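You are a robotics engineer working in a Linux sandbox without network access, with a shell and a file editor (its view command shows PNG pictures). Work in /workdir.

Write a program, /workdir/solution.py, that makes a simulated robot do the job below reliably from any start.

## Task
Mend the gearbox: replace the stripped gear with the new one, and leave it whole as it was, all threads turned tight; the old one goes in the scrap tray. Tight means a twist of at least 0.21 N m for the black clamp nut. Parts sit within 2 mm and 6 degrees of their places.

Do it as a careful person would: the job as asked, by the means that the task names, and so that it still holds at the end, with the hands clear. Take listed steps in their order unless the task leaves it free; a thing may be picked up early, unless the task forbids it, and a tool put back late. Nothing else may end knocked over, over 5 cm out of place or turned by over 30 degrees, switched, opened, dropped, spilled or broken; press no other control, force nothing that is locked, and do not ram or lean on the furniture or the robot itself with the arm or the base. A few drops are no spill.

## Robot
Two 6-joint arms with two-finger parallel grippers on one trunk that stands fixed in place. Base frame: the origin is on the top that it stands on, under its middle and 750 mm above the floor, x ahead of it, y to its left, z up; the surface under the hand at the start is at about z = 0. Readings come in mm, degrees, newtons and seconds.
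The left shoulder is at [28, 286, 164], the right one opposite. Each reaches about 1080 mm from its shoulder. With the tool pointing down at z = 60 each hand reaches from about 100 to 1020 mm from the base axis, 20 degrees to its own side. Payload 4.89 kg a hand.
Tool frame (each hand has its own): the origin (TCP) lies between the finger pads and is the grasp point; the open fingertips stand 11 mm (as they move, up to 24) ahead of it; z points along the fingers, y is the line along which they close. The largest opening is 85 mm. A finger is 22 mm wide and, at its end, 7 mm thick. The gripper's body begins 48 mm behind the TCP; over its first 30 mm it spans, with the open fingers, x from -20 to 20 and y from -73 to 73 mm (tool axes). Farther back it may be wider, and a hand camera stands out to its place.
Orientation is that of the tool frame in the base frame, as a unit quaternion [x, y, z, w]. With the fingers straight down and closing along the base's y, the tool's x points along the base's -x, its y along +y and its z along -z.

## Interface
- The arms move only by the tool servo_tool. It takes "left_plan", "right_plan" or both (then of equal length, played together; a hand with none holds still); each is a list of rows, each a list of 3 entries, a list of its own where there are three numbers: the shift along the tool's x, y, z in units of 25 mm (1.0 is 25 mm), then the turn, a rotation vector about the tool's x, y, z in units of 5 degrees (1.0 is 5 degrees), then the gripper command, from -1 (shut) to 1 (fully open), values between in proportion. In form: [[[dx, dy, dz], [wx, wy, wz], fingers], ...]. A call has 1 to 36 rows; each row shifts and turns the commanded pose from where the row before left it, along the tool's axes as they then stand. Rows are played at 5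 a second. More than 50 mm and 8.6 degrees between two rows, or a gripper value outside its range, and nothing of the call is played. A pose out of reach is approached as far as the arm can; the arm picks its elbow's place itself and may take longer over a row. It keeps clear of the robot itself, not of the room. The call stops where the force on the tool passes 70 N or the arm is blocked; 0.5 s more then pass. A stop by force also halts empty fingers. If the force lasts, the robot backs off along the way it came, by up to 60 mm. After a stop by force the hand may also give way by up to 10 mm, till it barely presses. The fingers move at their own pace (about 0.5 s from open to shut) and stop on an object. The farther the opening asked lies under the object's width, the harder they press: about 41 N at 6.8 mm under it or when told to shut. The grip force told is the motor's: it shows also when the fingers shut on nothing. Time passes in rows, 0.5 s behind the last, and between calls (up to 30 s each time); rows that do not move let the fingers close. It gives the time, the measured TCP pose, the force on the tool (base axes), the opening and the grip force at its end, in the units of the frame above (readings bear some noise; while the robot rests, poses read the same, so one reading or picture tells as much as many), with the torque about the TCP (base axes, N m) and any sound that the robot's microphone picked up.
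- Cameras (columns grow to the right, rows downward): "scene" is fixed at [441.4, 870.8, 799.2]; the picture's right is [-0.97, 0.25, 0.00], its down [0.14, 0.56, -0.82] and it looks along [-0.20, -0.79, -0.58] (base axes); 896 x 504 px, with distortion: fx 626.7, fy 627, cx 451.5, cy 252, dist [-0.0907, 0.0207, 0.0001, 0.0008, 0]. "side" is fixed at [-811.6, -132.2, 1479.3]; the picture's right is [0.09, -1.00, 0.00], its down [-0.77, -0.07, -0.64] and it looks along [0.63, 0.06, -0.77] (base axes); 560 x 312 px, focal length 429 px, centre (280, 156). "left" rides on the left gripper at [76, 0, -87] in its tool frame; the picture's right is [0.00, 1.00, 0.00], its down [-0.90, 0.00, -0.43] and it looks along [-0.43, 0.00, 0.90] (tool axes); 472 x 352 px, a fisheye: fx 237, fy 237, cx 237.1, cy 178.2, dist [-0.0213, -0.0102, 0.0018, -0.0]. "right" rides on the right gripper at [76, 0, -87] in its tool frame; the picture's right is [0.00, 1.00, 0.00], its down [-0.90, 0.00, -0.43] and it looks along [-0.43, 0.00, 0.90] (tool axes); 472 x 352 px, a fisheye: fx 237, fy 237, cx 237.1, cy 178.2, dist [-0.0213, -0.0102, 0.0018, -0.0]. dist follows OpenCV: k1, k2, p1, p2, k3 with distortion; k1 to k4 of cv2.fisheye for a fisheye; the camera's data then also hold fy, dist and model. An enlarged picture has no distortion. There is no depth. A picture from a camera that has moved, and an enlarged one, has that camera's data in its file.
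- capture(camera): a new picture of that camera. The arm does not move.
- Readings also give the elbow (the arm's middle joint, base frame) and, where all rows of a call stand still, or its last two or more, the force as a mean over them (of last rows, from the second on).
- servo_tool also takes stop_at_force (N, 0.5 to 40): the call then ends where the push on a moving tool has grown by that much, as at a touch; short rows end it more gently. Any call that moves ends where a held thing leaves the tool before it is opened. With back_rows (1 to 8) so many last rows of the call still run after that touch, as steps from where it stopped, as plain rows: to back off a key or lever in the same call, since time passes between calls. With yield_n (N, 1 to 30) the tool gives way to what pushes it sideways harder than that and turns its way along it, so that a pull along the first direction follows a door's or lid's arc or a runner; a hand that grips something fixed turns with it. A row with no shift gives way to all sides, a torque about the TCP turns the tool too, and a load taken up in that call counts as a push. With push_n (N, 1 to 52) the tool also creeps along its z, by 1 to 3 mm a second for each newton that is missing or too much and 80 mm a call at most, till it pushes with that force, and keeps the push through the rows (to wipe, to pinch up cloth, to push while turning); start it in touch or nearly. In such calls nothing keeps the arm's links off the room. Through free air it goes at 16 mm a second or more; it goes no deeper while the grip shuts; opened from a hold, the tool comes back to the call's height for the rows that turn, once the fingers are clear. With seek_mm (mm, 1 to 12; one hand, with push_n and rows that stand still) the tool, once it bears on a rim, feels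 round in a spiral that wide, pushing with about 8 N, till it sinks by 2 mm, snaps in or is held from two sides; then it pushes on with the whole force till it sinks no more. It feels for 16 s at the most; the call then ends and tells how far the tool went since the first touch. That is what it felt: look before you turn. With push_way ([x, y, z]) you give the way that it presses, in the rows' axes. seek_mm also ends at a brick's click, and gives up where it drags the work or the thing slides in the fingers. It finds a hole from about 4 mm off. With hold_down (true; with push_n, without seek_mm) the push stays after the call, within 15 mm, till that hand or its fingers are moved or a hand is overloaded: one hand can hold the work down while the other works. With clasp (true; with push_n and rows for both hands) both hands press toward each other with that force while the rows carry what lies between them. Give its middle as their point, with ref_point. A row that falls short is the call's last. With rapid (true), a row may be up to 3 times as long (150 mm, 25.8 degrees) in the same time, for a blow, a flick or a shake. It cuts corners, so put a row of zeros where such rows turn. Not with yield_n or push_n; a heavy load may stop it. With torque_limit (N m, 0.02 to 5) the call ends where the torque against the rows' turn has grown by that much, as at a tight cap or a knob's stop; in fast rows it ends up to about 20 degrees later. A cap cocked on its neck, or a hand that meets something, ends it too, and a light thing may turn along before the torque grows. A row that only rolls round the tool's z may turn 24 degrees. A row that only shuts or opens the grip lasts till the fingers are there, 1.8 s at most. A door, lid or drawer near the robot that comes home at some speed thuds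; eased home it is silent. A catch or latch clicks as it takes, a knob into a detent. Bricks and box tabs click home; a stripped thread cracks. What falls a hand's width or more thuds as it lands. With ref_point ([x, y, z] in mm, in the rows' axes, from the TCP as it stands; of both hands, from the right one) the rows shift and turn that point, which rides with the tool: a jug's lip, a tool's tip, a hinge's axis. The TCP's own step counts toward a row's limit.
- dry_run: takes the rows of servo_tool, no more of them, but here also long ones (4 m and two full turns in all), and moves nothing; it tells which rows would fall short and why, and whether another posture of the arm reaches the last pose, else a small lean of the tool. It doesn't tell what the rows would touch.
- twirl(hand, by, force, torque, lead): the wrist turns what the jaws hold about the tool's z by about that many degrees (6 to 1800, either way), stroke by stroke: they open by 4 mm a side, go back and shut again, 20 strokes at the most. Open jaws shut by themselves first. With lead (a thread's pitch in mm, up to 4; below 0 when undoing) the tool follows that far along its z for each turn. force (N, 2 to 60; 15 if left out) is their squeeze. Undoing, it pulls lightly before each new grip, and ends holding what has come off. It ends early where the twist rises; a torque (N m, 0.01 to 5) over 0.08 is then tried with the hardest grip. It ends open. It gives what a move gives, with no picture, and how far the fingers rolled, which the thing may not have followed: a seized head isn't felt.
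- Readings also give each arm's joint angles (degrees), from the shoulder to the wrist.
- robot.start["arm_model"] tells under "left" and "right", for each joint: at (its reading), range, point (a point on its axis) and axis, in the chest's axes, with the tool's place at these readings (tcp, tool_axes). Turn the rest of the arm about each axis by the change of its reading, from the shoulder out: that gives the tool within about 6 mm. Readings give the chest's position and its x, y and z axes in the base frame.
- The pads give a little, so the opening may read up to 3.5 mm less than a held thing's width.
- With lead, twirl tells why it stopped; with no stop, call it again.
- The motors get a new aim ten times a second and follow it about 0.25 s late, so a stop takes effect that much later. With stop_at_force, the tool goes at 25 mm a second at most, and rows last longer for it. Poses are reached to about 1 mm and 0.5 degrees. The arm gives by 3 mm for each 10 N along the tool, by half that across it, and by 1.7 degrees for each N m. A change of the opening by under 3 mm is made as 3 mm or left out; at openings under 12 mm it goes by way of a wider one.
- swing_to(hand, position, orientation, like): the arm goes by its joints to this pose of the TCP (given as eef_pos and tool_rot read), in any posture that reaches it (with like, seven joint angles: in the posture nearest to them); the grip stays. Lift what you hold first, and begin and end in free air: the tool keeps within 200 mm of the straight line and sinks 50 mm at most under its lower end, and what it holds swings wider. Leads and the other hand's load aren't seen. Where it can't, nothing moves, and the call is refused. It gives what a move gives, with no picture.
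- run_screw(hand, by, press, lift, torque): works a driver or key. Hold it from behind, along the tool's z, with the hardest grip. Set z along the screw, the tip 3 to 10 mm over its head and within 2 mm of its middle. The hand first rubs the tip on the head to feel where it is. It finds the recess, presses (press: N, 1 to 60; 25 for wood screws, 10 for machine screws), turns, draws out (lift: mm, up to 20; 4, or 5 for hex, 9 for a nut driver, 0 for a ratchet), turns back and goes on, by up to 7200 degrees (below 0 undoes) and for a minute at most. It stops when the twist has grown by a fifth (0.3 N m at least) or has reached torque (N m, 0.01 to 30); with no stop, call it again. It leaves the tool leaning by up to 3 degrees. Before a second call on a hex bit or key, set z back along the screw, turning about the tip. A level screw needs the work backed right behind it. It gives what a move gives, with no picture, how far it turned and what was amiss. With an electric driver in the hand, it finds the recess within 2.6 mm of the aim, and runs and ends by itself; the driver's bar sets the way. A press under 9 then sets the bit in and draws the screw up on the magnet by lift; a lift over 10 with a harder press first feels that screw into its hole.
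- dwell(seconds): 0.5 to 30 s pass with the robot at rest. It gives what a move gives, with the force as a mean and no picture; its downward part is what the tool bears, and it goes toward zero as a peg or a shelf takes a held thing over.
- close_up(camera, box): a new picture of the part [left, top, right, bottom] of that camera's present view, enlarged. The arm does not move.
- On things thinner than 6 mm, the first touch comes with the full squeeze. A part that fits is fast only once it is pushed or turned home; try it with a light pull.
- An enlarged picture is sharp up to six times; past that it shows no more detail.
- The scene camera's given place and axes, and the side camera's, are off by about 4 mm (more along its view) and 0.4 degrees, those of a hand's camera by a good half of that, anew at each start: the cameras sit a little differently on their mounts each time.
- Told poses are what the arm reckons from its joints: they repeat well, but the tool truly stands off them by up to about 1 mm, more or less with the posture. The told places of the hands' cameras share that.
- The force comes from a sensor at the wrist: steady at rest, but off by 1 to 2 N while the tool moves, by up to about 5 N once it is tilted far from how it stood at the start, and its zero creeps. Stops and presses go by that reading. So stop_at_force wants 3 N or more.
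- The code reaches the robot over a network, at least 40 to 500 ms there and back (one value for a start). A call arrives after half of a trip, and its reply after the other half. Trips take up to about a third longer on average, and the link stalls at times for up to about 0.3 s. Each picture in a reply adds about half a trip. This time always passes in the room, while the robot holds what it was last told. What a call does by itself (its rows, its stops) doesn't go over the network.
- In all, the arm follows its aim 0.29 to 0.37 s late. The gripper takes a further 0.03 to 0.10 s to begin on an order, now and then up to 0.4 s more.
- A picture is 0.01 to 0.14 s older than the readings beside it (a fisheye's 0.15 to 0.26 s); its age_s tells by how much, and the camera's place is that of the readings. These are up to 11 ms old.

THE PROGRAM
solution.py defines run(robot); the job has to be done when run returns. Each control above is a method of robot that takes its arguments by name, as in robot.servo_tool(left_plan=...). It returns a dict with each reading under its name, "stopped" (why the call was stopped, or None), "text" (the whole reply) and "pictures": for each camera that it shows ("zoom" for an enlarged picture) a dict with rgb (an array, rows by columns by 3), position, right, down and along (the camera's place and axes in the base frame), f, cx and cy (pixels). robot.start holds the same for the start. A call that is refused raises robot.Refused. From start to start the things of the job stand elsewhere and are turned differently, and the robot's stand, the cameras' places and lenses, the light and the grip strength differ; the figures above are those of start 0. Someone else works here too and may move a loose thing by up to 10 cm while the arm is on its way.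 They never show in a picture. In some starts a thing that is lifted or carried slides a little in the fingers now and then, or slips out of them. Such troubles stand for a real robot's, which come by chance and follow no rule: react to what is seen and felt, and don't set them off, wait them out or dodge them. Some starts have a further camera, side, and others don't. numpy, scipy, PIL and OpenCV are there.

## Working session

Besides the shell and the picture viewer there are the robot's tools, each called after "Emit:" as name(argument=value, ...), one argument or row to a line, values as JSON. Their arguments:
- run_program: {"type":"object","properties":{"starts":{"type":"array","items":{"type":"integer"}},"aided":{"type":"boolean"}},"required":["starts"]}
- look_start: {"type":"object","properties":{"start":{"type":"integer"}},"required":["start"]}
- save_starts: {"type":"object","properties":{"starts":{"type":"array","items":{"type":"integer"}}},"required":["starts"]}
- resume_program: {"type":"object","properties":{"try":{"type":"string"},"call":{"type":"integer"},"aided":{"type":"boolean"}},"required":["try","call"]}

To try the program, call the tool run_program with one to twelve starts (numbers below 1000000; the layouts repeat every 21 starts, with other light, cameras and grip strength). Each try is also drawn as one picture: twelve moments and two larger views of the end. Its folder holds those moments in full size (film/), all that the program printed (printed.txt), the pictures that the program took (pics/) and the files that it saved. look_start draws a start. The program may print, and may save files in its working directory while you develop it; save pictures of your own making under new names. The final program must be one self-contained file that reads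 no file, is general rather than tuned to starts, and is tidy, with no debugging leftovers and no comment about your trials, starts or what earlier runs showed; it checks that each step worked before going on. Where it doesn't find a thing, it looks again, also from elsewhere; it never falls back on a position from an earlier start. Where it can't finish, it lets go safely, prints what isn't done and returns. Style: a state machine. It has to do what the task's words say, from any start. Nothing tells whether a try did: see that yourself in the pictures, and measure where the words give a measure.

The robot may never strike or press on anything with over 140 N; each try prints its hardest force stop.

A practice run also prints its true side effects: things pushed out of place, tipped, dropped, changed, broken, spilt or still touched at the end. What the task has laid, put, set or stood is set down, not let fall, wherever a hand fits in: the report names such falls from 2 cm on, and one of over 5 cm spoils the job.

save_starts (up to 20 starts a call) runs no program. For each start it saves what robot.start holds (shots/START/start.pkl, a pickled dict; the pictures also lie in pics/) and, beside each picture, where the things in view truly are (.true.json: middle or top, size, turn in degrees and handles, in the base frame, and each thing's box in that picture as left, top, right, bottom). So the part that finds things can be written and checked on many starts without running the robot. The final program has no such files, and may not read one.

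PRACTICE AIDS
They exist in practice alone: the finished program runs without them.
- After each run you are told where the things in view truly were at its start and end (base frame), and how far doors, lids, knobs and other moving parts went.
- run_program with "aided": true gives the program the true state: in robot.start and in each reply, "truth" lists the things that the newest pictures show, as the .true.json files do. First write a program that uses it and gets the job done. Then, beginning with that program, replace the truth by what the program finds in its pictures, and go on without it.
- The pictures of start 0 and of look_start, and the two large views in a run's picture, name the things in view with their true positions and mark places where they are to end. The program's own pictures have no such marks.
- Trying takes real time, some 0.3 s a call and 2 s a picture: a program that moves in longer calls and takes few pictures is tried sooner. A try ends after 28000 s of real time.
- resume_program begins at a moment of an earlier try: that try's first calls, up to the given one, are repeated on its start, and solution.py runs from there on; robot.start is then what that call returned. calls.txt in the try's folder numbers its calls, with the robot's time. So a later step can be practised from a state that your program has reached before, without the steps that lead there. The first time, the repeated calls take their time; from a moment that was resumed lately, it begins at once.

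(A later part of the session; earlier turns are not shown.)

```bash
cd /workdir && cat src/a_geometry.py src/b_view.py src/c_edges.py src/d_things.py
```

```text
"""Mends the gearbox: takes it apart, swaps the stripped gear for the new one and builds it up again.

Lengths are in mm and angles in degrees. Poses are 4 x 4 matrices in the base frame unless their name says
otherwise; a part's own frame has its origin where its axis meets its underside.
"""
import itertools
from dataclasses import dataclass, field

import cv2
import numpy as np
from scipy import fft, ndimage
from scipy.spatial.transform import Rotation

UP = np.array([0.0, 0.0, 1.0])


# ---------------------------------------------------------------------------------------------- geometry

def shift(x=0.0, y=0.0, z=0.0):
    pose = np.eye(4)
    pose[:3, 3] = x, y, z
    return pose


def turn(x=0.0, y=0.0, z=0.0):
    pose = np.eye(4)
    pose[:3, :3] = cv2.Rodrigues(np.radians(np.array([x, y, z], float)))[0]
    return pose


def upright(point, yaw=0.0):
    return shift(*point) @ turn(z=yaw)


def inverse(pose):
    return np.linalg.inv(pose)


def carried(pose, points):
    return np.asarray(points, float) @ pose[:3, :3].T + pose[:3, 3]


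def turn_of(pose):
    return Rotation.from_matrix(pose[:3, :3]).as_rotvec(degrees=True)


def bearing(vector):
    return float(np.degrees(np.arctan2(vector[1], vector[0])))


def heading(angle):
    angle = np.radians(angle)
    return np.stack([np.cos(angle), np.sin(angle), np.zeros_like(angle)], -1)


def yaw_of(pose):
    return bearing(pose[:3, 0])


def tilt_of(pose):
    return float(np.degrees(np.arccos(np.clip(pose[2, 2], -1, 1))))


def wrap(angle, period=360.0):
    return (angle + period / 2) % period - period / 2


def length(vector):
    return np.linalg.norm(vector, axis=-1)


def unit(vector):
    return vector / np.maximum(length(vector), 1e-9)[..., None]


def apart(a, b):
    """The level distance between two poses."""
    return float(length(a[:2, 3] - b[:2, 3]))


# ---------------------------------------------------------------------------------------------- pictures

def fingertip(opening):
    """How far the fingertips stand ahead of the TCP at this opening."""
    return float(np.interp(opening, [0, 28, 36, 50, 68, 85], [24.0, 23.7, 22.8, 20.7, 16.8, 11.0]))


class View:
    """A hand camera's picture, with the poses of the camera and of its hand."""

    def __init__(self, data, mount_error, tool, opening):
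        self.data = data
        self.rgb = data["rgb"]
        self.told = shift(*data["position"])
        axes = np.column_stack([data["right"], data["down"], data["along"]])
        self.told[:3, :3] = Rotation.from_matrix(axes).as_matrix()
        self.pose = self.told @ mount_error
        self.tool, self.opening = tool, opening
        self.screens = []
        self.tone = cv2.GaussianBlur(np.log(self.rgb.astype(np.float32) + 25), (0, 0), 0.8)

    @property
    def eye(self):
        return self.pose[:3, 3]

    def pixels(self, local):
        """Where points, given in the camera's frame, lie in the picture."""
        flat, depth = local[..., :2], local[..., 2:]
        if self.data.get("model") == "fisheye":
            off_axis = np.maximum(length(flat), 1e-9)[..., None]
            angle = np.minimum(np.arctan2(off_axis, depth), 1.5)
            flat = flat / off_axis * angle * np.polyval([*self.data["dist"][::-1], 1], angle ** 2)
        else:
            flat = flat / np.maximum(depth, 1.0)
        focal = [self.data["f"], self.data.get("fy", self.data["f"])]
        return flat * focal + [self.data["cx"] - 0.5, self.data["cy"] - 0.5]

    def project(self, points):
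        return self.pixels(carried(inverse(self.pose), points))

    def scale(self, point):
        """Pixels to the millimetre at this point."""
        return self.data["f"] / length(np.asarray(point) - self.eye)

    def sees(self, points):
        """Which points lie in the picture, hidden neither by the gripper nor by a disc listed in screens."""
        local = carried(inverse(self.pose), points)
        spot = self.pixels(local)
        seen = ((spot > 3) & (spot < np.array(self.rgb.shape[1::-1]) - 4)).all(-1)
        seen &= local[..., 2] > 0.53 * length(local)
        to_tool = inverse(self.tool)
        tip = fingertip(self.opening)
        for x, reach, thickness in ((11, tip + 1, 11), (0, tip + 1, 11), (-11, tip + 1, 11), (8, tip - 22, 30),
                                    (-8, tip - 22, 30), (18, tip - 38, 50), (-18, tip - 38, 50)):
            before, hit = self._crossing(to_tool, points, 0, x)
            side = np.abs(hit[..., 1]) - self.opening / 2
            finger = (side > -1) & (side < thickness) & (hit[..., 2] < reach)
            seen &= ~(before & (finger | (hit[..., 2] < -42)))
        for pose, radius in self.screens:
            before, hit = self._crossing(inverse(pose), points, 2, 0)
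            seen &= ~(before & (length(hit) < radius))
        return seen

    def _crossing(self, to_frame, points, axis, level):
        """Where the rays to points cross a coordinate plane of a frame, and whether they do so on their way."""
        eye = carried(to_frame, self.eye)
        ray = carried(to_frame, points) - eye
        share = (level - eye[axis]) / np.where(np.abs(ray[..., axis]) < 1e-6, 1e-6, ray[..., axis])
        return (share > 0) & (share < 0.997), eye + ray * share[..., None]

    def sample(self, image, points):
        spot = self.project(points).astype(np.float32)
        return cv2.remap(image, spot[..., 0], spot[..., 1], cv2.INTER_LINEAR, borderMode=cv2.BORDER_REPLICATE)


def grid(centre, half, step):
    """A level grid of points that reaches half (one length, or one each for x and y) from its centre."""
    counts = np.round(np.broadcast_to(half, 2) / step)
    x, y = np.meshgrid(*(np.arange(-count, count + 1) * step for count in counts), indexing="ij")
    return np.dstack([x, y, np.zeros_like(x)]) + centre


# ---------------------------------------------------------------------------------------------- outlines
# An outline is an array of edge points: x, y, z, the level outward normal, and 1 for the lower edge of a wall,
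# which shows only from the side that the wall faces.

BACKLASH, DEDENDUM = 0.15, 2.7


def edges(points, normals):
    return np.column_stack([points, normals, np.zeros(len(points))])


def lower(outline):
    return outline + np.eye(7)[6]


def circle(radius, z, x=0.0):
    normals = heading(np.linspace(0, 360, int(24 + 2.5 * radius), endpoint=False))
    return edges(normals * radius + [x, 0, z], normals)


def teeth(count, z):
    """The face of an involute gear of module 2, whose pitch radius equals its count; a tooth points along x."""
    def involute(radius):
        pressure = np.arccos(np.minimum(1, count * np.cos(np.radians(20)) / radius))
        return np.tan(pressure) - pressure

    def flank(radius, side):
        half = (np.pi / 2 - BACKLASH) / count + involute(count) - involute(radius)
        return radius * heading(side * np.degrees(half))

    gap = heading(180 / count)
    points, normals = [(count + 1.6) * heading(0), (count - DEDENDUM) * gap], [heading(0), gap]
    for radius, side in itertools.product(count + np.array([-1.6, -0.3, 0.9]), (1, -1)):
        points.append(flank(radius, side))
        normals.append(side * np.cross(UP, unit(flank(radius + 0.05, side) - points[-1])))
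    tooth = edges(np.array(points) + z * UP, normals)
    return np.vstack([placed(turn(z=360 * k / count), tooth) for k in range(count)])


def rectangle(long, wide, z, x=0.0, corner=12.0, spacing=3.0):
    """The straight sides of a rectangle with round corners."""
    sides = []
    for angle, reach, span in ((0, long, wide), (90, wide, long), (180, long, wide), (270, wide, long)):
        along = np.arange(corner - span / 2, span / 2 - corner + 0.1, spacing)
        side = np.array([[reach / 2, y, z, 1, 0, 0, 0] for y in along])
        sides.append(placed(upright([x, 0, 0], angle), side))
    return np.vstack(sides)


def placed(pose, outline):
    return np.hstack([carried(pose, outline[:, :3]), outline[:, 3:6] @ pose[:3, :3].T, outline[:, 6:]])


def nudge(step):
    return shift(*step[:3]) @ turn(*step[3:])


def facing(view, outline):
    return (outline[:, 6] == 0) | ((unit(view.eye - outline[:, :3]) * outline[:, 3:6]).sum(1) > 0.05)


def edge_frames(view, outline):
    """Where an outline's points lie in a picture, and the directions across its edge there."""
    spots = view.project(outline[:, :3])
    along = unit(view.project(outline[:, :3] + 0.2 * np.cross(UP, outline[:, 3:6])) - spots)
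    return spots, along[:, ::-1] * [1, -1]


def find_edges(view, spots, across, reach):
    """For each spot the offset in pixels of the likeliest edge within reach, and that edge's strength."""
    steps = np.arange(-np.ceil(reach) - 1.5, np.ceil(reach) + 1.6, 0.5)
    line = (spots[:, None] + steps[None, :, None] * across[:, None]).astype(np.float32)
    profile = sum(cv2.remap(view.tone, *np.moveaxis(line + np.float32(k * across[:, None, ::-1] * [1, -1]), -1, 0),
                            cv2.INTER_CUBIC, borderMode=cv2.BORDER_REPLICATE) for k in (-1, 0, 1)) / 3
    slope = length(profile[:, 2:] - profile[:, :-2])
    before, here, after, steps = slope[:, :-2], slope[:, 1:-1], slope[:, 2:], steps[2:-2]
    merit = np.sqrt(here) * ((here >= before) & (here > after)) * np.exp(-(steps / reach) ** 2)
    pick = np.arange(len(spots)), merit.argmax(1)
    bend = np.minimum(before[pick] - 2 * here[pick] + after[pick], -1e-6)
    offset = steps[pick[1]] + np.clip(0.25 * (before[pick] - after[pick]) / bend, -0.25, 0.25)
    return offset, here[pick] * (merit[pick] > 0)


def match(view, outline, pose, reach):
    """Pairs the visible points of a part's outline with edges: gives points, edge spots, directions, weights."""
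    outline = outline[view.sees(carried(pose, outline[:, :3])) & facing(view, placed(pose, outline))]
    if len(outline) < 6:
        return None
    spots, across = edge_frames(view, placed(pose, outline))
    scale = view.scale(carried(pose, outline[:, :3].mean(0)))
    offset, strength = find_edges(view, spots, across, max(2.0, reach * scale))
    weight = strength ** 2 / (strength ** 2 + 0.035 ** 2)
    return outline[:, :3], spots + across * offset[:, None], across, weight, scale


def agreement(view, outline, pose):
    """The share of an outline's visible points that lie on an edge, and how many are visible."""
    paired = match(view, outline, pose, 0.6)
    if paired is None:
        return 0.0, 0
    points, found, across, weight, scale = paired
    miss = np.abs(((view.project(carried(pose, points)) - found) * across).sum(1))
    return float(np.mean(weight * (miss < max(0.6, 0.25 * scale)))), len(points)


def fit(views, outline, pose, leeway, reaches=(1.5, 0.8, 0.5, 0.4), mount_leeway=None):
    """Moves a pose until the outline lies on the views' edges.

    leeway tells how far each of the pose's six values may be off, in its own frame. With mount_leeway the
    error of the camera's mount is fitted too, and given as well.
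    """
    spread = np.array([*leeway, *(mount_leeway or [0] * 6)], float)
    free = np.flatnonzero(spread)
    step = np.zeros(12)
    cameras = [view.pose for view in views]

    def misses(step, pairs):
        part, mount = pose @ nudge(step[:6]), nudge(step[6:])
        return np.concatenate([((view.pixels(carried(inverse(camera @ mount) @ part, points)) - found) * across).sum(1)
                               for view, camera, (points, found, across, _, _) in pairs])

    for reach in reaches:
        pairs = [(view, camera, match(view, outline, pose @ nudge(step[:6]), reach))
                 for view, camera in zip(views, cameras)]
        pairs = [pair for pair in pairs if pair[2]]
        if not pairs:
            break
        trust = np.concatenate([pair[2][3] for pair in pairs])
        slack = np.concatenate([np.full(len(pair[2][3]), max(0.5, 0.35 * reach * pair[2][4])) for pair in pairs])
        miss = misses(step, pairs)
        slopes = np.column_stack([(misses(step + 0.01 * np.eye(12)[k], pairs) - miss) / 0.01 for k in free])
        change = np.zeros(len(free))
        for _ in range(6):
            weighted = slopes.T * trust / (slack ** 2 + (miss + slopes @ change) ** 2) / 3
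            change = -np.linalg.solve(weighted @ slopes + np.diag(spread[free] ** -2),
                                      weighted @ miss + step[free] / spread[free] ** 2)
        step[free] += change
        for view, camera in zip(views, cameras):
            view.pose = camera @ nudge(step[6:])
    fitted = pose @ nudge(step[:6])
    return (fitted, nudge(step[6:])) if mount_leeway else fitted


def edge_field(views, points, step):
    """The views' edges on a level grid, as complex numbers: the size tells how clear, the angle twice which way."""
    total, count = 0, 0
    for view in views:
        cell = step * view.scale(points.mean((0, 1)))
        tone = view.sample(cv2.GaussianBlur(view.tone, (0, 0), max(0.3, 0.5 * cell)), points)
        tone = cv2.GaussianBlur(tone, (0, 0), 0.7)
        slope = (cv2.Sobel(tone, -1, 0, 1) + 1j * cv2.Sobel(tone, -1, 1, 0)) / 8
        strongest = cv2.dilate((np.abs(slope) ** 2).sum(2), np.ones((3, 3)))
        seen = cv2.resize(view.sees(points[::4, ::4]).astype(np.float32), points.shape[1::-1])
        total, count = total + seen * (slope ** 2).sum(2) / (strongest + 0.025 ** 2), count + seen
    return total / np.maximum(count, min(len(views), 1.5))


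def search(views, outline, guess, half, step, yaws, most=1):
    """Slides and turns an outline about a guessed pose; gives the best fitting places as (score, pose)."""
    turned = [placed(turn(z=yaw) @ shift(*-guess[:3, 3]) @ guess, outline) for yaw in yaws]
    turned = [shape[facing(views[0], placed(shift(*guess[:3, 3]), shape))] for shape in turned]
    margin = int(length(turned[0][:, :2]).max() / step) + 2
    points = grid(guess[:3, 3], np.add(half, margin * step), step)
    size = [fft.next_fast_len(n) for n in points.shape[:2]]
    layer = 2 * step
    levels = np.unique(np.round(np.vstack(turned)[:, 2] / layer))
    fields = [fft.fft2(edge_field(views, points + level * layer * UP, step), size) for level in levels]
    inside = np.s_[margin:points.shape[0] - margin, margin:points.shape[1] - margin]
    best, best_yaw = np.full(points[inside].shape[:2], -1.0), np.zeros(points[inside].shape[:2])
    for yaw, shape in zip(yaws, turned):
        spectrum = 0
        for level, level_field in zip(levels, fields):
            part = shape[np.round(shape[:, 2] / layer) == level]
            stamp = np.zeros(size, np.complex64)
            np.add.at(stamp, tuple(np.round(part[:, :2].T / step).astype(int)), (part[:, 3] + 1j * part[:, 4]) ** 2)
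            spectrum = spectrum + level_field * fft.fft2(stamp).conj()
        score = fft.ifft2(spectrum).real[inside] / len(shape)
        best_yaw[score > best] = yaw
        best = np.maximum(best, score)
    peaks = np.argwhere(best == ndimage.maximum_filter(best, margin))
    peaks = sorted(map(tuple, peaks), key=lambda peak: -best[peak])[:most]
    return [(best[peak], upright(points[inside][peak], best_yaw[peak]) @ shift(*-guess[:3, 3]) @ guess)
            for peak in peaks]


# ---------------------------------------------------------------------------------------------- things

@dataclass(eq=False)
class Thing:
    """Something on the table. Its box is centred `middle` along x; discs (radius, z) hide what lies behind."""
    name: str
    size: tuple
    outline: np.ndarray = None
    discs: tuple = ()
    period: float = 360.0
    middle: float = 0.0
    pose: np.ndarray = None

    def distance(self, points):
        """How far points lie outside the box; below zero inside."""
        local = carried(inverse(self.pose @ shift(self.middle, 0, self.size[2] / 2)), points)
        beyond = np.abs(local) - np.array(self.size) / 2
        return length(np.maximum(beyond, 0)) + np.minimum(beyond.max(-1), 0)

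    def level_distance(self, points):
        return self.distance(np.asarray(points) * [1, 1, 0] + (self.pose[2, 3] + self.size[2] / 2) * UP)

    def balls(self):
        """Balls that fill the footprint, in the thing's own frame."""
        long, wide = (np.linspace(10 - span / 2, span / 2 - 10, int(span / 20) + 1) for span in self.size[:2])
        return np.array([[self.middle + x, y, 10, 10] for x in long for y in wide])


@dataclass(eq=False)
class Part(Thing):
    """A part of the gearbox. The fingers take it where it is `width` across, their tips `bite` over its foot."""
    seat: tuple = (0, 0, 0)
    width: float = 0.0
    bite: float = 0.0
    grasp_yaws: tuple = tuple(range(0, 360, 30))
    seat_yaws: tuple = (0, 90, 180, 270)
    place: str = "case"

    def grasp(self, yaw, lean=0.0):
        """The tool's pose in the part's frame."""
        tips = (self.bite + 11 * np.sin(np.radians(abs(lean)))) * UP
        return pointing_down(tips, yaw, lean) @ shift(z=-fingertip(self.width))


def middle_gear(name, place):
    outline = np.vstack([placed(turn(z=180 / 28), teeth(28, 8)), teeth(12, 20.2), circle(4.1, 20.2)])
    return Part(name, (60, 60, 20.2), outline, ((29, 0), (29, 8), (13, 20.2)), period=90, seat=(-16, 0, 54.3),
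                width=26.6, bite=10.8, grasp_yaws=tuple(range(15, 360, 30)), place=place)


class Bench:
    """The things of the job and where they are."""
    TRAY_FLOOR = 4.0

    def __init__(self):
        shafts = np.vstack([circle(3.0, 67.2, -56), circle(2.0, 86.7, -16), circle(3.05, 90.1, 32), circle(9, 65, 32)])
        self.case = Thing("gearbox", (170, 104, 90), np.vstack([shafts, rectangle(147.4, 83.8, 76, spacing=8)]))
        self.scrap = Thing("scrap tray", (150, 130, 51))
        self.spares = Thing("spares tray", (150, 130, 41))
        self.pinion = Part("pinion", (27, 27, 10), teeth(12, 10), ((13, 10),), period=30, seat=(-56, 0, 54.2))
        self.old = middle_gear("stripped gear", "case")
        self.new = middle_gear("new gear", "table")
        outline = np.vstack([placed(turn(z=5), teeth(36, 8)), circle(11.9, 32.4), circle(4.1, 33)])
        self.output = Part("output gear", (76, 76, 33), outline, ((37, 0), (37, 8), (12, 20), (12, 33)), period=10,
                           seat=(32, 0, 65), width=24, bite=13)
        outline = np.vstack([rectangle(156, 92, 4, -32), circle(18.9, 15.6), circle(12.1, 16), circle(3.45, 4, -48)])
        self.cover = Part("cover", (156, 92, 16), outline, ((19, 4), (19, 15.6)), middle=-32, seat=(32, 0, 76),
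                          width=38, bite=6, seat_yaws=(0,))
        outline = np.vstack([circle(14.7, 25), lower(circle(14.7, 14)), circle(3.2, 26)])
        self.nut = Part("clamp nut", (30, 30, 26), outline, ((8, 0), (15, 14), (15, 25)), period=0,
                        seat=(-16, 0, 80), width=30, bite=15, seat_yaws=tuple(range(0, 360, 30)))
        self.parts = [self.pinion, self.old, self.new, self.output, self.cover, self.nut]
        self.case.pose = np.eye(4)
        for part in self.inside():
            part.pose = shift(*part.seat)

    def inside(self):
        return [part for part in self.parts if part.place == "case"]

    def standing(self):
        """The things whose places are known and that no hand holds."""
        things = [self.case, self.scrap, self.spares] + [p for p in self.parts if p.place not in ("hand", "lost")]
        return [thing for thing in things if thing.pose is not None]

    def move_case(self, pose):
        for part in self.inside():
            part.pose = pose @ inverse(self.case.pose) @ part.pose
        self.case.pose = pose

    def case_outline(self):
        to_case = inverse(self.case.pose)
        return np.vstack([self.case.outline] + [placed(to_case @ part.pose, part.outline) for part in self.inside()])

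    def case_sketch(self):
        """The gearbox as it looks from too far to make out teeth."""
        rounds = [circle(radius, part.seat[2] + z, part.seat[0]) for part in self.inside()
                  for radius, z in part.discs if z > 5]
        return np.vstack([rectangle(155, 91, 77, spacing=4), *rounds])

    def screens(self):
        return [(part.pose @ shift(z=z), radius) for part in self.inside() for radius, z in part.discs]

    def seats(self, part):
        """The poses in which a part sits in the case, a gear in mesh with the one that drives it."""
        phase = 0.0
        if part in (self.new, self.output):
            driver, count = (self.pinion, 28) if part is self.new else (self.new, 36)
            phase = -wrap(yaw_of(driver.pose) - yaw_of(self.case.pose), 30) * 12 / count
        return [self.case.pose @ upright(part.seat, phase + yaw) for yaw in part.seat_yaws]


def table_in(view):
    """Marks the bare table in a picture from high above: its largest smooth area of one tint."""
    def slope(image):
        return np.hypot(cv2.Sobel(image, -1, 1, 0), cv2.Sobel(image, -1, 0, 1)) / 8

    def largest(mask):
        labels = ndimage.label(ndimage.binary_opening(mask, iterations=3))[0]
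        return labels == 1 + np.bincount(labels.ravel(), minlength=2)[1:].argmax()

    tone = cv2.GaussianBlur(view.tone, (0, 0), 0.9)
    light = tone.mean(2)
    tint = cv2.GaussianBlur(tone - light[..., None], (0, 0), 1.0)
    smooth = (np.hypot(slope(light), 3 * length(slope(tint))) < 0.028) & (view.rgb.max(2) > 25)
    table = largest(smooth)
    return largest(table & (length(tint - np.median(tint[table], 0)) < 0.13) & (light > np.median(light[table]) - 0.75))


class Room:
    """Where the table is bare and where the air above it is free. What has not been seen free counts as taken."""
    CELL, TALLEST, WALLS = 10.0, 280.0, (-190.0, 650.0)

    def __init__(self):
        self.floor = grid([250, 0, 0], (500, 1000), self.CELL)
        self.cells = self.floor[:, :, None] + np.arange(0, self.TALLEST + 100, self.CELL)[:, None] * UP
        self.seen_free = self.cells[..., 2] > self.TALLEST
        self.steepest = np.full(self.floor.shape[:2], np.inf)
        self.open_above = np.zeros(self.floor.shape[:2], bool)
        self.explained = np.zeros(self.floor.shape[:2], bool)
        self.update([])

    def add(self, view):
        table = np.pad(table_in(view)[1:-1, 1:-1], 1).astype(np.float32)
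        free = view.sample(table, self.cells.reshape(len(self.cells), -1, 3)).reshape(self.seen_free.shape) > 0.5
        self.seen_free |= free
        slant = np.where(view.sees(self.floor), length((self.floor - view.eye)[..., :2]) / view.eye[2], np.inf)
        self.open_above = np.where(slant < self.steepest, free[..., 0], self.open_above)
        self.steepest = np.minimum(slant, self.steepest)

    def update(self, known):
        """Works out the distances to all that is neither free nor one of the known things."""
        for thing in known:
            self.explained |= thing.level_distance(self.floor) < 30
        taken = ~self.seen_free & ~(self.open_above | self.explained)[..., None]
        edt = ndimage.distance_transform_edt
        self.distances = self.CELL * np.where(taken, 0.5 - edt(taken), edt(~taken) - 0.5)
        self.bare = self.CELL * (edt(self.seen_free[..., 0] & ~taken.any(2)) - 0.5)

    def _look_up(self, table, points):
        index = np.moveaxis((points - self.floor[0, 0]) / self.CELL, -1, 0)[:table.ndim]
        return ndimage.map_coordinates(table, index, order=1, mode="nearest")

    def gaps(self, balls):
        x = balls[..., 0]
        return np.min([self._look_up(self.distances, balls[..., :3]), x - self.WALLS[0], self.WALLS[1] - x], 0) \
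            - balls[..., 3]

    def bare_radius(self, points):
        return self._look_up(self.bare, points)
```

```bash
cd /workdir && cat src/e_arm.py src/f_hand.py src/g_plan.py
```

```text
# ---------------------------------------------------------------------------------------------- the arm's shape
# Bodies are sets of balls: arrays whose last axis holds x, y, z and the radius.

UPPER_ARM, FOREARM, ROLL_LIMIT = 425.0, 392.0, 170.0


def pointing_down(point, yaw=0.0, lean=0.0):
    """A tool pose whose camera looks along yaw; a lean tips the fingers toward the camera's side."""
    return upright(point, yaw) @ turn(y=180 + lean)


def shoulder_of(side):
    return np.array([60.0, 420.0 * side, 164.0])


def rod(start, end, radius, count):
    centres = np.linspace(start, end, count, axis=-2)
    return np.concatenate([centres, np.full_like(centres[..., :1], radius)], -1)


def riding(tools, balls):
    """Balls that are fixed in the tool frame, at each of several tool poses."""
    centres = np.einsum("nij,kj->nki", tools[:, :3, :3], balls[:, :3]) + tools[:, None, :3, 3]
    return np.dstack([centres, np.broadcast_to(balls[:, 3], centres.shape[:2])])


def gap(a, b):
    squares = ((a[..., :, None, :3] - b[..., None, :, :3]) ** 2).sum(-1)
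    return (np.sqrt(squares) - a[..., :, None, 3] - b[..., None, :, 3]).min((-2, -1))


MAST = np.vstack([rod([0, 0, 0], [0, 0, 30], 45, 2), rod([-70, 0, 90], [25, 0, 90], 30, 5),
                  rod([0, 0, 100], [-148, 0, 700], 22, 30)])
GRIPPER = np.vstack([rod([0, 0, -140], [0, 0, -90], 43, 3), rod([55, 0, -99], [80, 0, -99], 19, 2),
                     rod([0, -50, -62], [0, 50, -62], 21, 5)])


class Posture:
    """Where an arm's links are at each of several tool poses."""

    def __init__(self, side, tools):
        shoulder, axis = shoulder_of(side), tools[:, :3, 2]
        wrist = tools[:, :3, 3] - 242 * axis
        away = wrist - shoulder
        radius = length(away[:, :2])
        self.swing = np.degrees(np.arctan2(away[:, 1], away[:, 0]) + side * np.arcsin(134 / np.maximum(radius, 134)))
        out = heading(self.swing)
        inward = side * np.cross(out, UP)
        link = unit((axis * out).sum(1)[:, None] * UP - axis[:, 2:] * out)
        bend = wrist - 100 * link
        ahead, above = ((bend - shoulder) * out).sum(1), (bend - shoulder)[:, 2]
        span = np.hypot(ahead, above)
        cosine = (UPPER_ARM ** 2 + span ** 2 - FOREARM ** 2) / (2 * UPPER_ARM * span)
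        slope = (np.arctan2(ahead, above) - np.arccos(np.clip(cosine, -1, 1)))[:, None]
        elbow = shoulder + UPPER_ARM * (np.sin(slope) * out + np.cos(slope) * UP)
        self.roll = np.degrees(np.arctan2((link * tools[:, :3, 1]).sum(1), -(link * tools[:, :3, 0]).sum(1)))
        self.slack = np.min([UPPER_ARM + FOREARM - 8 - span, radius - 165, 5 * (ROLL_LIMIT - np.abs(self.roll))], 0)
        base = np.broadcast_to(shoulder, out.shape)
        self.root = np.hstack([rod(base - 100 * UP, base + 20 * UP, 60, 3),
                               rod(base + 38 * inward, base + 158 * inward, 60, 4),
                               rod(base + 138 * inward, elbow + 138 * inward, 50, 11)])
        self.middle = np.hstack([rod(elbow + 27 * inward, elbow + 147 * inward, 55, 3),
                                 rod(elbow + 7 * inward, bend - 127 * inward, 40, 10),
                                 rod(bend - 147 * inward, bend - 7 * inward, 42, 4)])
        self.end = np.hstack([rod(bend - 10 * link, bend + 110 * link, 42, 4),
                              rod(wrist - 20 * axis, wrist + 100 * axis, 42, 4), riding(tools, GRIPPER)])
        self.whole = np.hstack([self.root, self.middle, self.end])


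# ---------------------------------------------------------------------------------------------- hands

WIDE_OPEN, SHUT = 85.0, 0.0


class Trouble(Exception):
    """A step did not go as planned."""


class Slipped(Trouble):
    """The held part has left the fingers."""


def between(start, goal, pace=45.0, roll=0.0):
    """Poses a row apart from start to goal. Of the ways round the tool's axis it takes the one nearest to roll."""
    across = np.cross(start[:3, 2], goal[:3, 2])
    tilt = unit(across) * np.degrees(np.arctan2(length(across), start[:3, 2] @ goal[:3, 2]))
    twist = roll + wrap(yaw_of(inverse(turn(*tilt) @ start) @ goal) - roll)
    way = goal[:3, 3] - start[:3, 3]
    count = int(max(length(way) / pace, np.hypot(length(tilt), twist) / 8.3)) + 1
    facing_only = shift(*-start[:3, 3]) @ start
    return [shift(*start[:3, 3] + share * way) @ turn(*share * tilt) @ facing_only @ turn(z=share * twist)
            for share in np.arange(1, count + 1) / count]


def raised(pose, by):
    return shift(z=by) @ pose


def finger_balls(opening):
    return np.vstack([rod([0, side * (opening / 2 + 12), -40], [0, side * opening / 2, fingertip(opening) - 11], 11, 4)
                      for side in (1, -1)])


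class Hand:
    """One arm with its gripper and camera. `aim` is the commanded pose of the tool and `tool` the measured one."""

    def __init__(self, robot, name):
        self.robot, self.name, self.side = robot, name, 1 if name == "left" else -1
        self.read(robot.start)
        self.aim, self.spread = self.tool, min(self.opening, WIDE_OPEN)
        self.load = self.hold = None
        self.mount_error, self.calibrated = np.eye(4), False
        self.lens = self.view_of(robot.start["pictures"][name])

    def read(self, reply):
        self.tool = shift(*reply[f"{self.name}_eef_pos"])
        self.tool[:3, :3] = Rotation.from_quat(reply[f"{self.name}_tool_rot"]).as_matrix()
        self.opening = reply[f"{self.name}_opening"]
        self.force = np.array(reply[f"{self.name}_wrist_force"])
        self.twist = reply[f"{self.name}_wrist_torque"][2]

    def posture(self, tool=None):
        return Posture(self.side, (self.aim if tool is None else tool)[None])

    def rows(self, track):
        steps = [inverse(before) @ after for before, after in zip([self.aim, *track], track)]
        fingers = self.spread / WIDE_OPEN * 2 - 1
        return {f"{self.name}_plan": [[np.round(step[:3, 3] / 25, 6).tolist(), np.round(turn_of(step) / 5, 6).tolist(),
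                                       fingers] for step in steps]}

    def can_follow(self, track):
        sparse = track[::-(len(track) // 36 + 1)][::-1]
        return "fall short" not in self.robot.dry_run(**self.rows(sparse))["text"]

    def follow(self, track, **options):
        """Plays a track of poses, one to a row. Tells whether the call was stopped on the way."""
        for first in range(0, len(track), 36):
            start, rows = self.aim, track[first:first + 36]
            reply = self.robot.servo_tool(**self.rows(rows), **options)
            self.read(reply)
            stopped = reply["stopped"]
            self.aim = self.tool if stopped or "push_n" in options else rows[-1]
            if stopped and "row's line" in stopped:
                line = [pose for a, b in zip([start, *rows], rows) for pose in between(a, b, 0.2)]
                self.aim = min(line, key=lambda pose: length(pose[:3, 3] - self.tool[:3, 3]))
            if self.load and self.spread == SHUT and self.opening < 0.5 * self.load.width:
                raise Slipped(f"the {self.load.name} slipped out of the fingers")
            if stopped:
                return True
        return False

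    def go(self, track):
        if self.follow(track + track[-1:]):
            raise Trouble(f"the {self.name} arm was stopped on its way")

    def move(self, goal, pace=45.0):
        self.go(between(self.aim, goal, pace))

    def feel(self, goal, force, pace=2.0):
        """Moves until something resists; tells whether it did."""
        return self.follow(between(self.aim, goal, pace) + [goal], stop_at_force=force)

    def press(self, track, force, **options):
        self.follow(track, push_n=force, push_way=np.round(-self.aim[2, :3], 4).tolist(), **options)

    def roll(self, angle, advance=0.0, **options):
        count = int(abs(angle) / 23.5) + 1
        shares = np.arange(1, count + 1) / count
        return self.follow([self.aim @ upright(share * advance * UP, share * angle) for share in shares], **options)

    def set_fingers(self, spread):
        self.spread = spread
        self.follow([self.aim])

    def take_stock(self):
        """Counts what the tool stands off its aim into the next move."""
        self.aim = shift(*self.tool[:3, 3] - self.aim[:3, 3]) @ self.aim

    def tips(self):
        """The fingers and their load, as balls in the tool frame."""
        if not self.load:
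            return finger_balls(self.spread)
        return np.vstack([finger_balls(self.opening), riding(self.hold[None], self.load.balls())[0]])

    def view_of(self, picture):
        return View(picture, self.mount_error, self.tool, self.opening)

    def look(self):
        return self.view_of(self.robot.capture(camera=self.name)["pictures"][self.name])

    def look_at(self, point, half):
        """An enlarged picture of what lies within `half` of a point."""
        local = carried(inverse(self.lens.told) @ self.lens.tool @ inverse(self.tool), point)
        size = np.array(self.lens.rgb.shape[1::-1])
        reach = int(np.clip(self.lens.data["f"] * np.arctan(half / length(local)), 30, size[1] / 2))
        centre = np.clip(self.lens.pixels(local), reach, size - reach).astype(int)
        box = np.concatenate([centre - reach, centre + reach]).tolist()
        return self.view_of(self.robot.close_up(camera=self.name, box=box)["pictures"]["zoom"])


# ---------------------------------------------------------------------------------------------- planning

HOVER_HEIGHT = 152.0


def hovering(tool):
    return raised(tool, max(HOVER_HEIGHT - tool[2, 3], 0.0))


def stood_off(tool, by=60.0):
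    """A hovering pose drawn back so that the camera looks past a held part."""
    return shift(*-by * unit(tool[:3, 0] * [1, 1, 0])) @ hovering(tool)


class Planner:
    """Chooses poses and ways that keep the arms clear of each other, of the mast and of what is on the table.

    A pose has two margins: `firm` to the robot and the known things, which has to be positive, and `loose` to the
    space that was not seen free, which is only preferred.
    """

    def __init__(self, hands, room):
        self.hands, self.room, self.things = hands, room, list

    def other(self, hand):
        return next(other for other in self.hands if other is not hand)

    def rests(self, hand):
        """Poses high up in which an idle arm can wait."""
        poses = []
        for swing, reach in itertools.product(hand.side * np.array([15.0, 0.0, 35.0, -20.0]), (400, 320)):
            point = shoulder_of(hand.side) + reach * heading(swing) + 134 * heading(swing - 90 * hand.side)
            poses.append(pointing_down([*point[:2], 600], swing))
        return np.array(poses)[self.margins(hand, np.array(poses), hand.tips())[0] > 0]

    def margins(self, hand, tools, tips, travelling=True):
        """For each pose the firm margin (but for the other arm), each ball's loose margin, and the balls."""
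        posture, tips = Posture(hand.side, tools), riding(tools, tips)
        balls = np.hstack([posture.whole, tips])
        checked = balls if travelling else posture.whole
        firm = [posture.slack, gap(np.hstack([posture.end, tips]), posture.root) - 44, gap(balls, MAST) - 12]
        firm += [3 * ((thing.distance(checked[:, 3:, :3]) - checked[:, 3:, 3]).min(1) - 4) for thing in self.things()]
        return np.min(firm, 0), self.room.gaps(checked[:, posture.root.shape[1]:]), balls

    def costs(self, hand, options, tips, travelling=False):
        """Rates options, each a row of poses that the hand has to take. What can't be done costs without end."""
        options = np.asarray(options)
        shape = options.shape[:2]
        firm, loose, balls = self.margins(hand, options.reshape(-1, 4, 4), tips, travelling)
        firm, loose = firm.reshape(shape).min(1), loose.min(1).reshape(shape)
        balls, other = balls.reshape(*shape, -1, 4)[firm > 0], self.other(hand)
        if len(balls):
            apart_by = [gap(balls, arm).min(1) - 30 for arm in Posture(other.side, self.rests(other)).whole]
            firm[firm > 0] = np.minimum(firm[firm > 0], np.max(apart_by, 0))
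        cost = np.maximum(30 - firm, 0) + 0.5 * np.maximum(20 - loose, 0).sum(1)
        return np.where(firm > 0, cost, np.inf)

    def effort(self, hand, start, goals):
        """Roughly the seconds that it takes to get to each of the goals."""
        goals = np.asarray(goals)
        rolls = Posture(hand.side, goals).roll - hand.posture(start).roll
        return np.maximum(np.abs(rolls) / 40, length(goals[:, :3, 3] - start[:3, 3]) / 220)

    def make_way(self, hand, poses):
        """Sends the other arm to rest where it is in the way of these poses."""
        other = self.other(hand)
        balls = self.margins(hand, np.array([hand.aim, *poses]), hand.tips())[2]
        if other.aim[2, 3] > 400 and gap(balls, other.posture().whole).min() > 70:
            return
        rests = self.rests(other)
        room = np.array([gap(balls, arm).min() for arm in Posture(other.side, rests).whole])
        rest = rests[np.argmax(np.minimum(room, 70) - np.arange(len(rests)))]
        if not np.allclose(rest, other.aim, atol=1):
            self.travel(other, rest)

    def ways(self, hand, goal):
        """Tracks from the hand's aim to a goal, the lowest and shortest first."""
        shoulder = shoulder_of(hand.side)

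        def in_reach(pose, height, nearest):
            away = (pose[:3, 3] - 242 * pose[:3, 2] - shoulder) * [1, 1, 0]
            farthest = 90 + np.sqrt(790 ** 2 - (height + 80) ** 2)
            pull = np.clip(length(away), nearest, farthest) - length(away)
            return shift(*pull * unit(away) + (height - pose[2, 3]) * UP) @ pose

        def through(*corners):
            track = [hand.aim]
            for corner in corners:
                if not np.allclose(corner, track[-1], atol=0.01):
                    roll = (hand.posture(corner).roll - hand.posture(track[-1]).roll)[0]
                    track += between(track[-1], corner, roll=roll) + [corner]
            return track[1:-1] or [goal]

        yield through(goal)
        ends = (hand.aim, goal)
        heights = sorted({round(pose[2, 3]) for pose in ends} | {200, 260, 330, 420})
        for height in [height for height in heights if min(pose[2, 3] for pose in ends) - 1 < height < 500]:
            start, end = (pose if height < pose[2, 3] + 5 else in_reach(pose, height, 0) for pose in ends)
            yield through(start, end, goal)
            across = between(start, end, 5, (hand.posture(end).roll - hand.posture(start).roll)[0])
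            halfway = across[len(across) // 2]
            for nearest, ahead in ((300, 0), (380, 0), (0, 70)):
                yield through(start, in_reach(shift(x=ahead) @ halfway, height, nearest), end, goal)

    def travel(self, hand, goal):
        """Takes a hand to a pose in free air."""
        other, fallback = self.other(hand).posture().whole, []
        for track in self.ways(hand, goal):
            fine = [pose for a, b in zip([hand.aim, *track], track) for pose in between(a, b, 16)]
            firm, loose, balls = self.margins(hand, np.array([hand.aim, *fine]), hand.tips())
            firm = np.minimum(firm, gap(balls, other) - 30)
            if firm.min() < min(0, firm[0] - 1, firm[-1] - 1):
                continue
            shortfall = (np.minimum(12, loose[[0, -1]].min(0) - 3) - loose).max()
            if shortfall > 0:
                fallback.append((shortfall, track))
            elif hand.can_follow(track):
                return hand.go(track)
        for shortfall, track in sorted(fallback, key=lambda entry: entry[0])[:3]:
            if shortfall < 25 and hand.can_follow(track):
                return hand.go(track)
        raise Trouble(f"the {hand.name} arm has no free way")

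    def roll_range(self, hand, tool):
        """The widest span of wrist angles through which the hand can roll at a pose."""
        rolls = np.linspace(3 - ROLL_LIMIT, ROLL_LIMIT - 3, 45)
        tools = np.array([tool @ turn(z=roll) for roll in rolls - hand.posture(tool).roll])
        firm, loose, balls = self.margins(hand, tools, finger_balls(40), travelling=False)
        free = np.minimum(firm, gap(balls, self.other(hand).posture().whole) - 30) > 0
        for needed in (8, -10, -np.inf):
            spans = ndimage.label(free & (loose.min(1) > needed))[0]
            span = rolls[spans == 1 + np.bincount(spans, minlength=2)[1:].argmax()]
            if len(span) > 14 or (len(span) > 4 and needed == -np.inf):
                return span[0], span[-1]
        raise Trouble(f"the {hand.name} hand has no room to turn")
```

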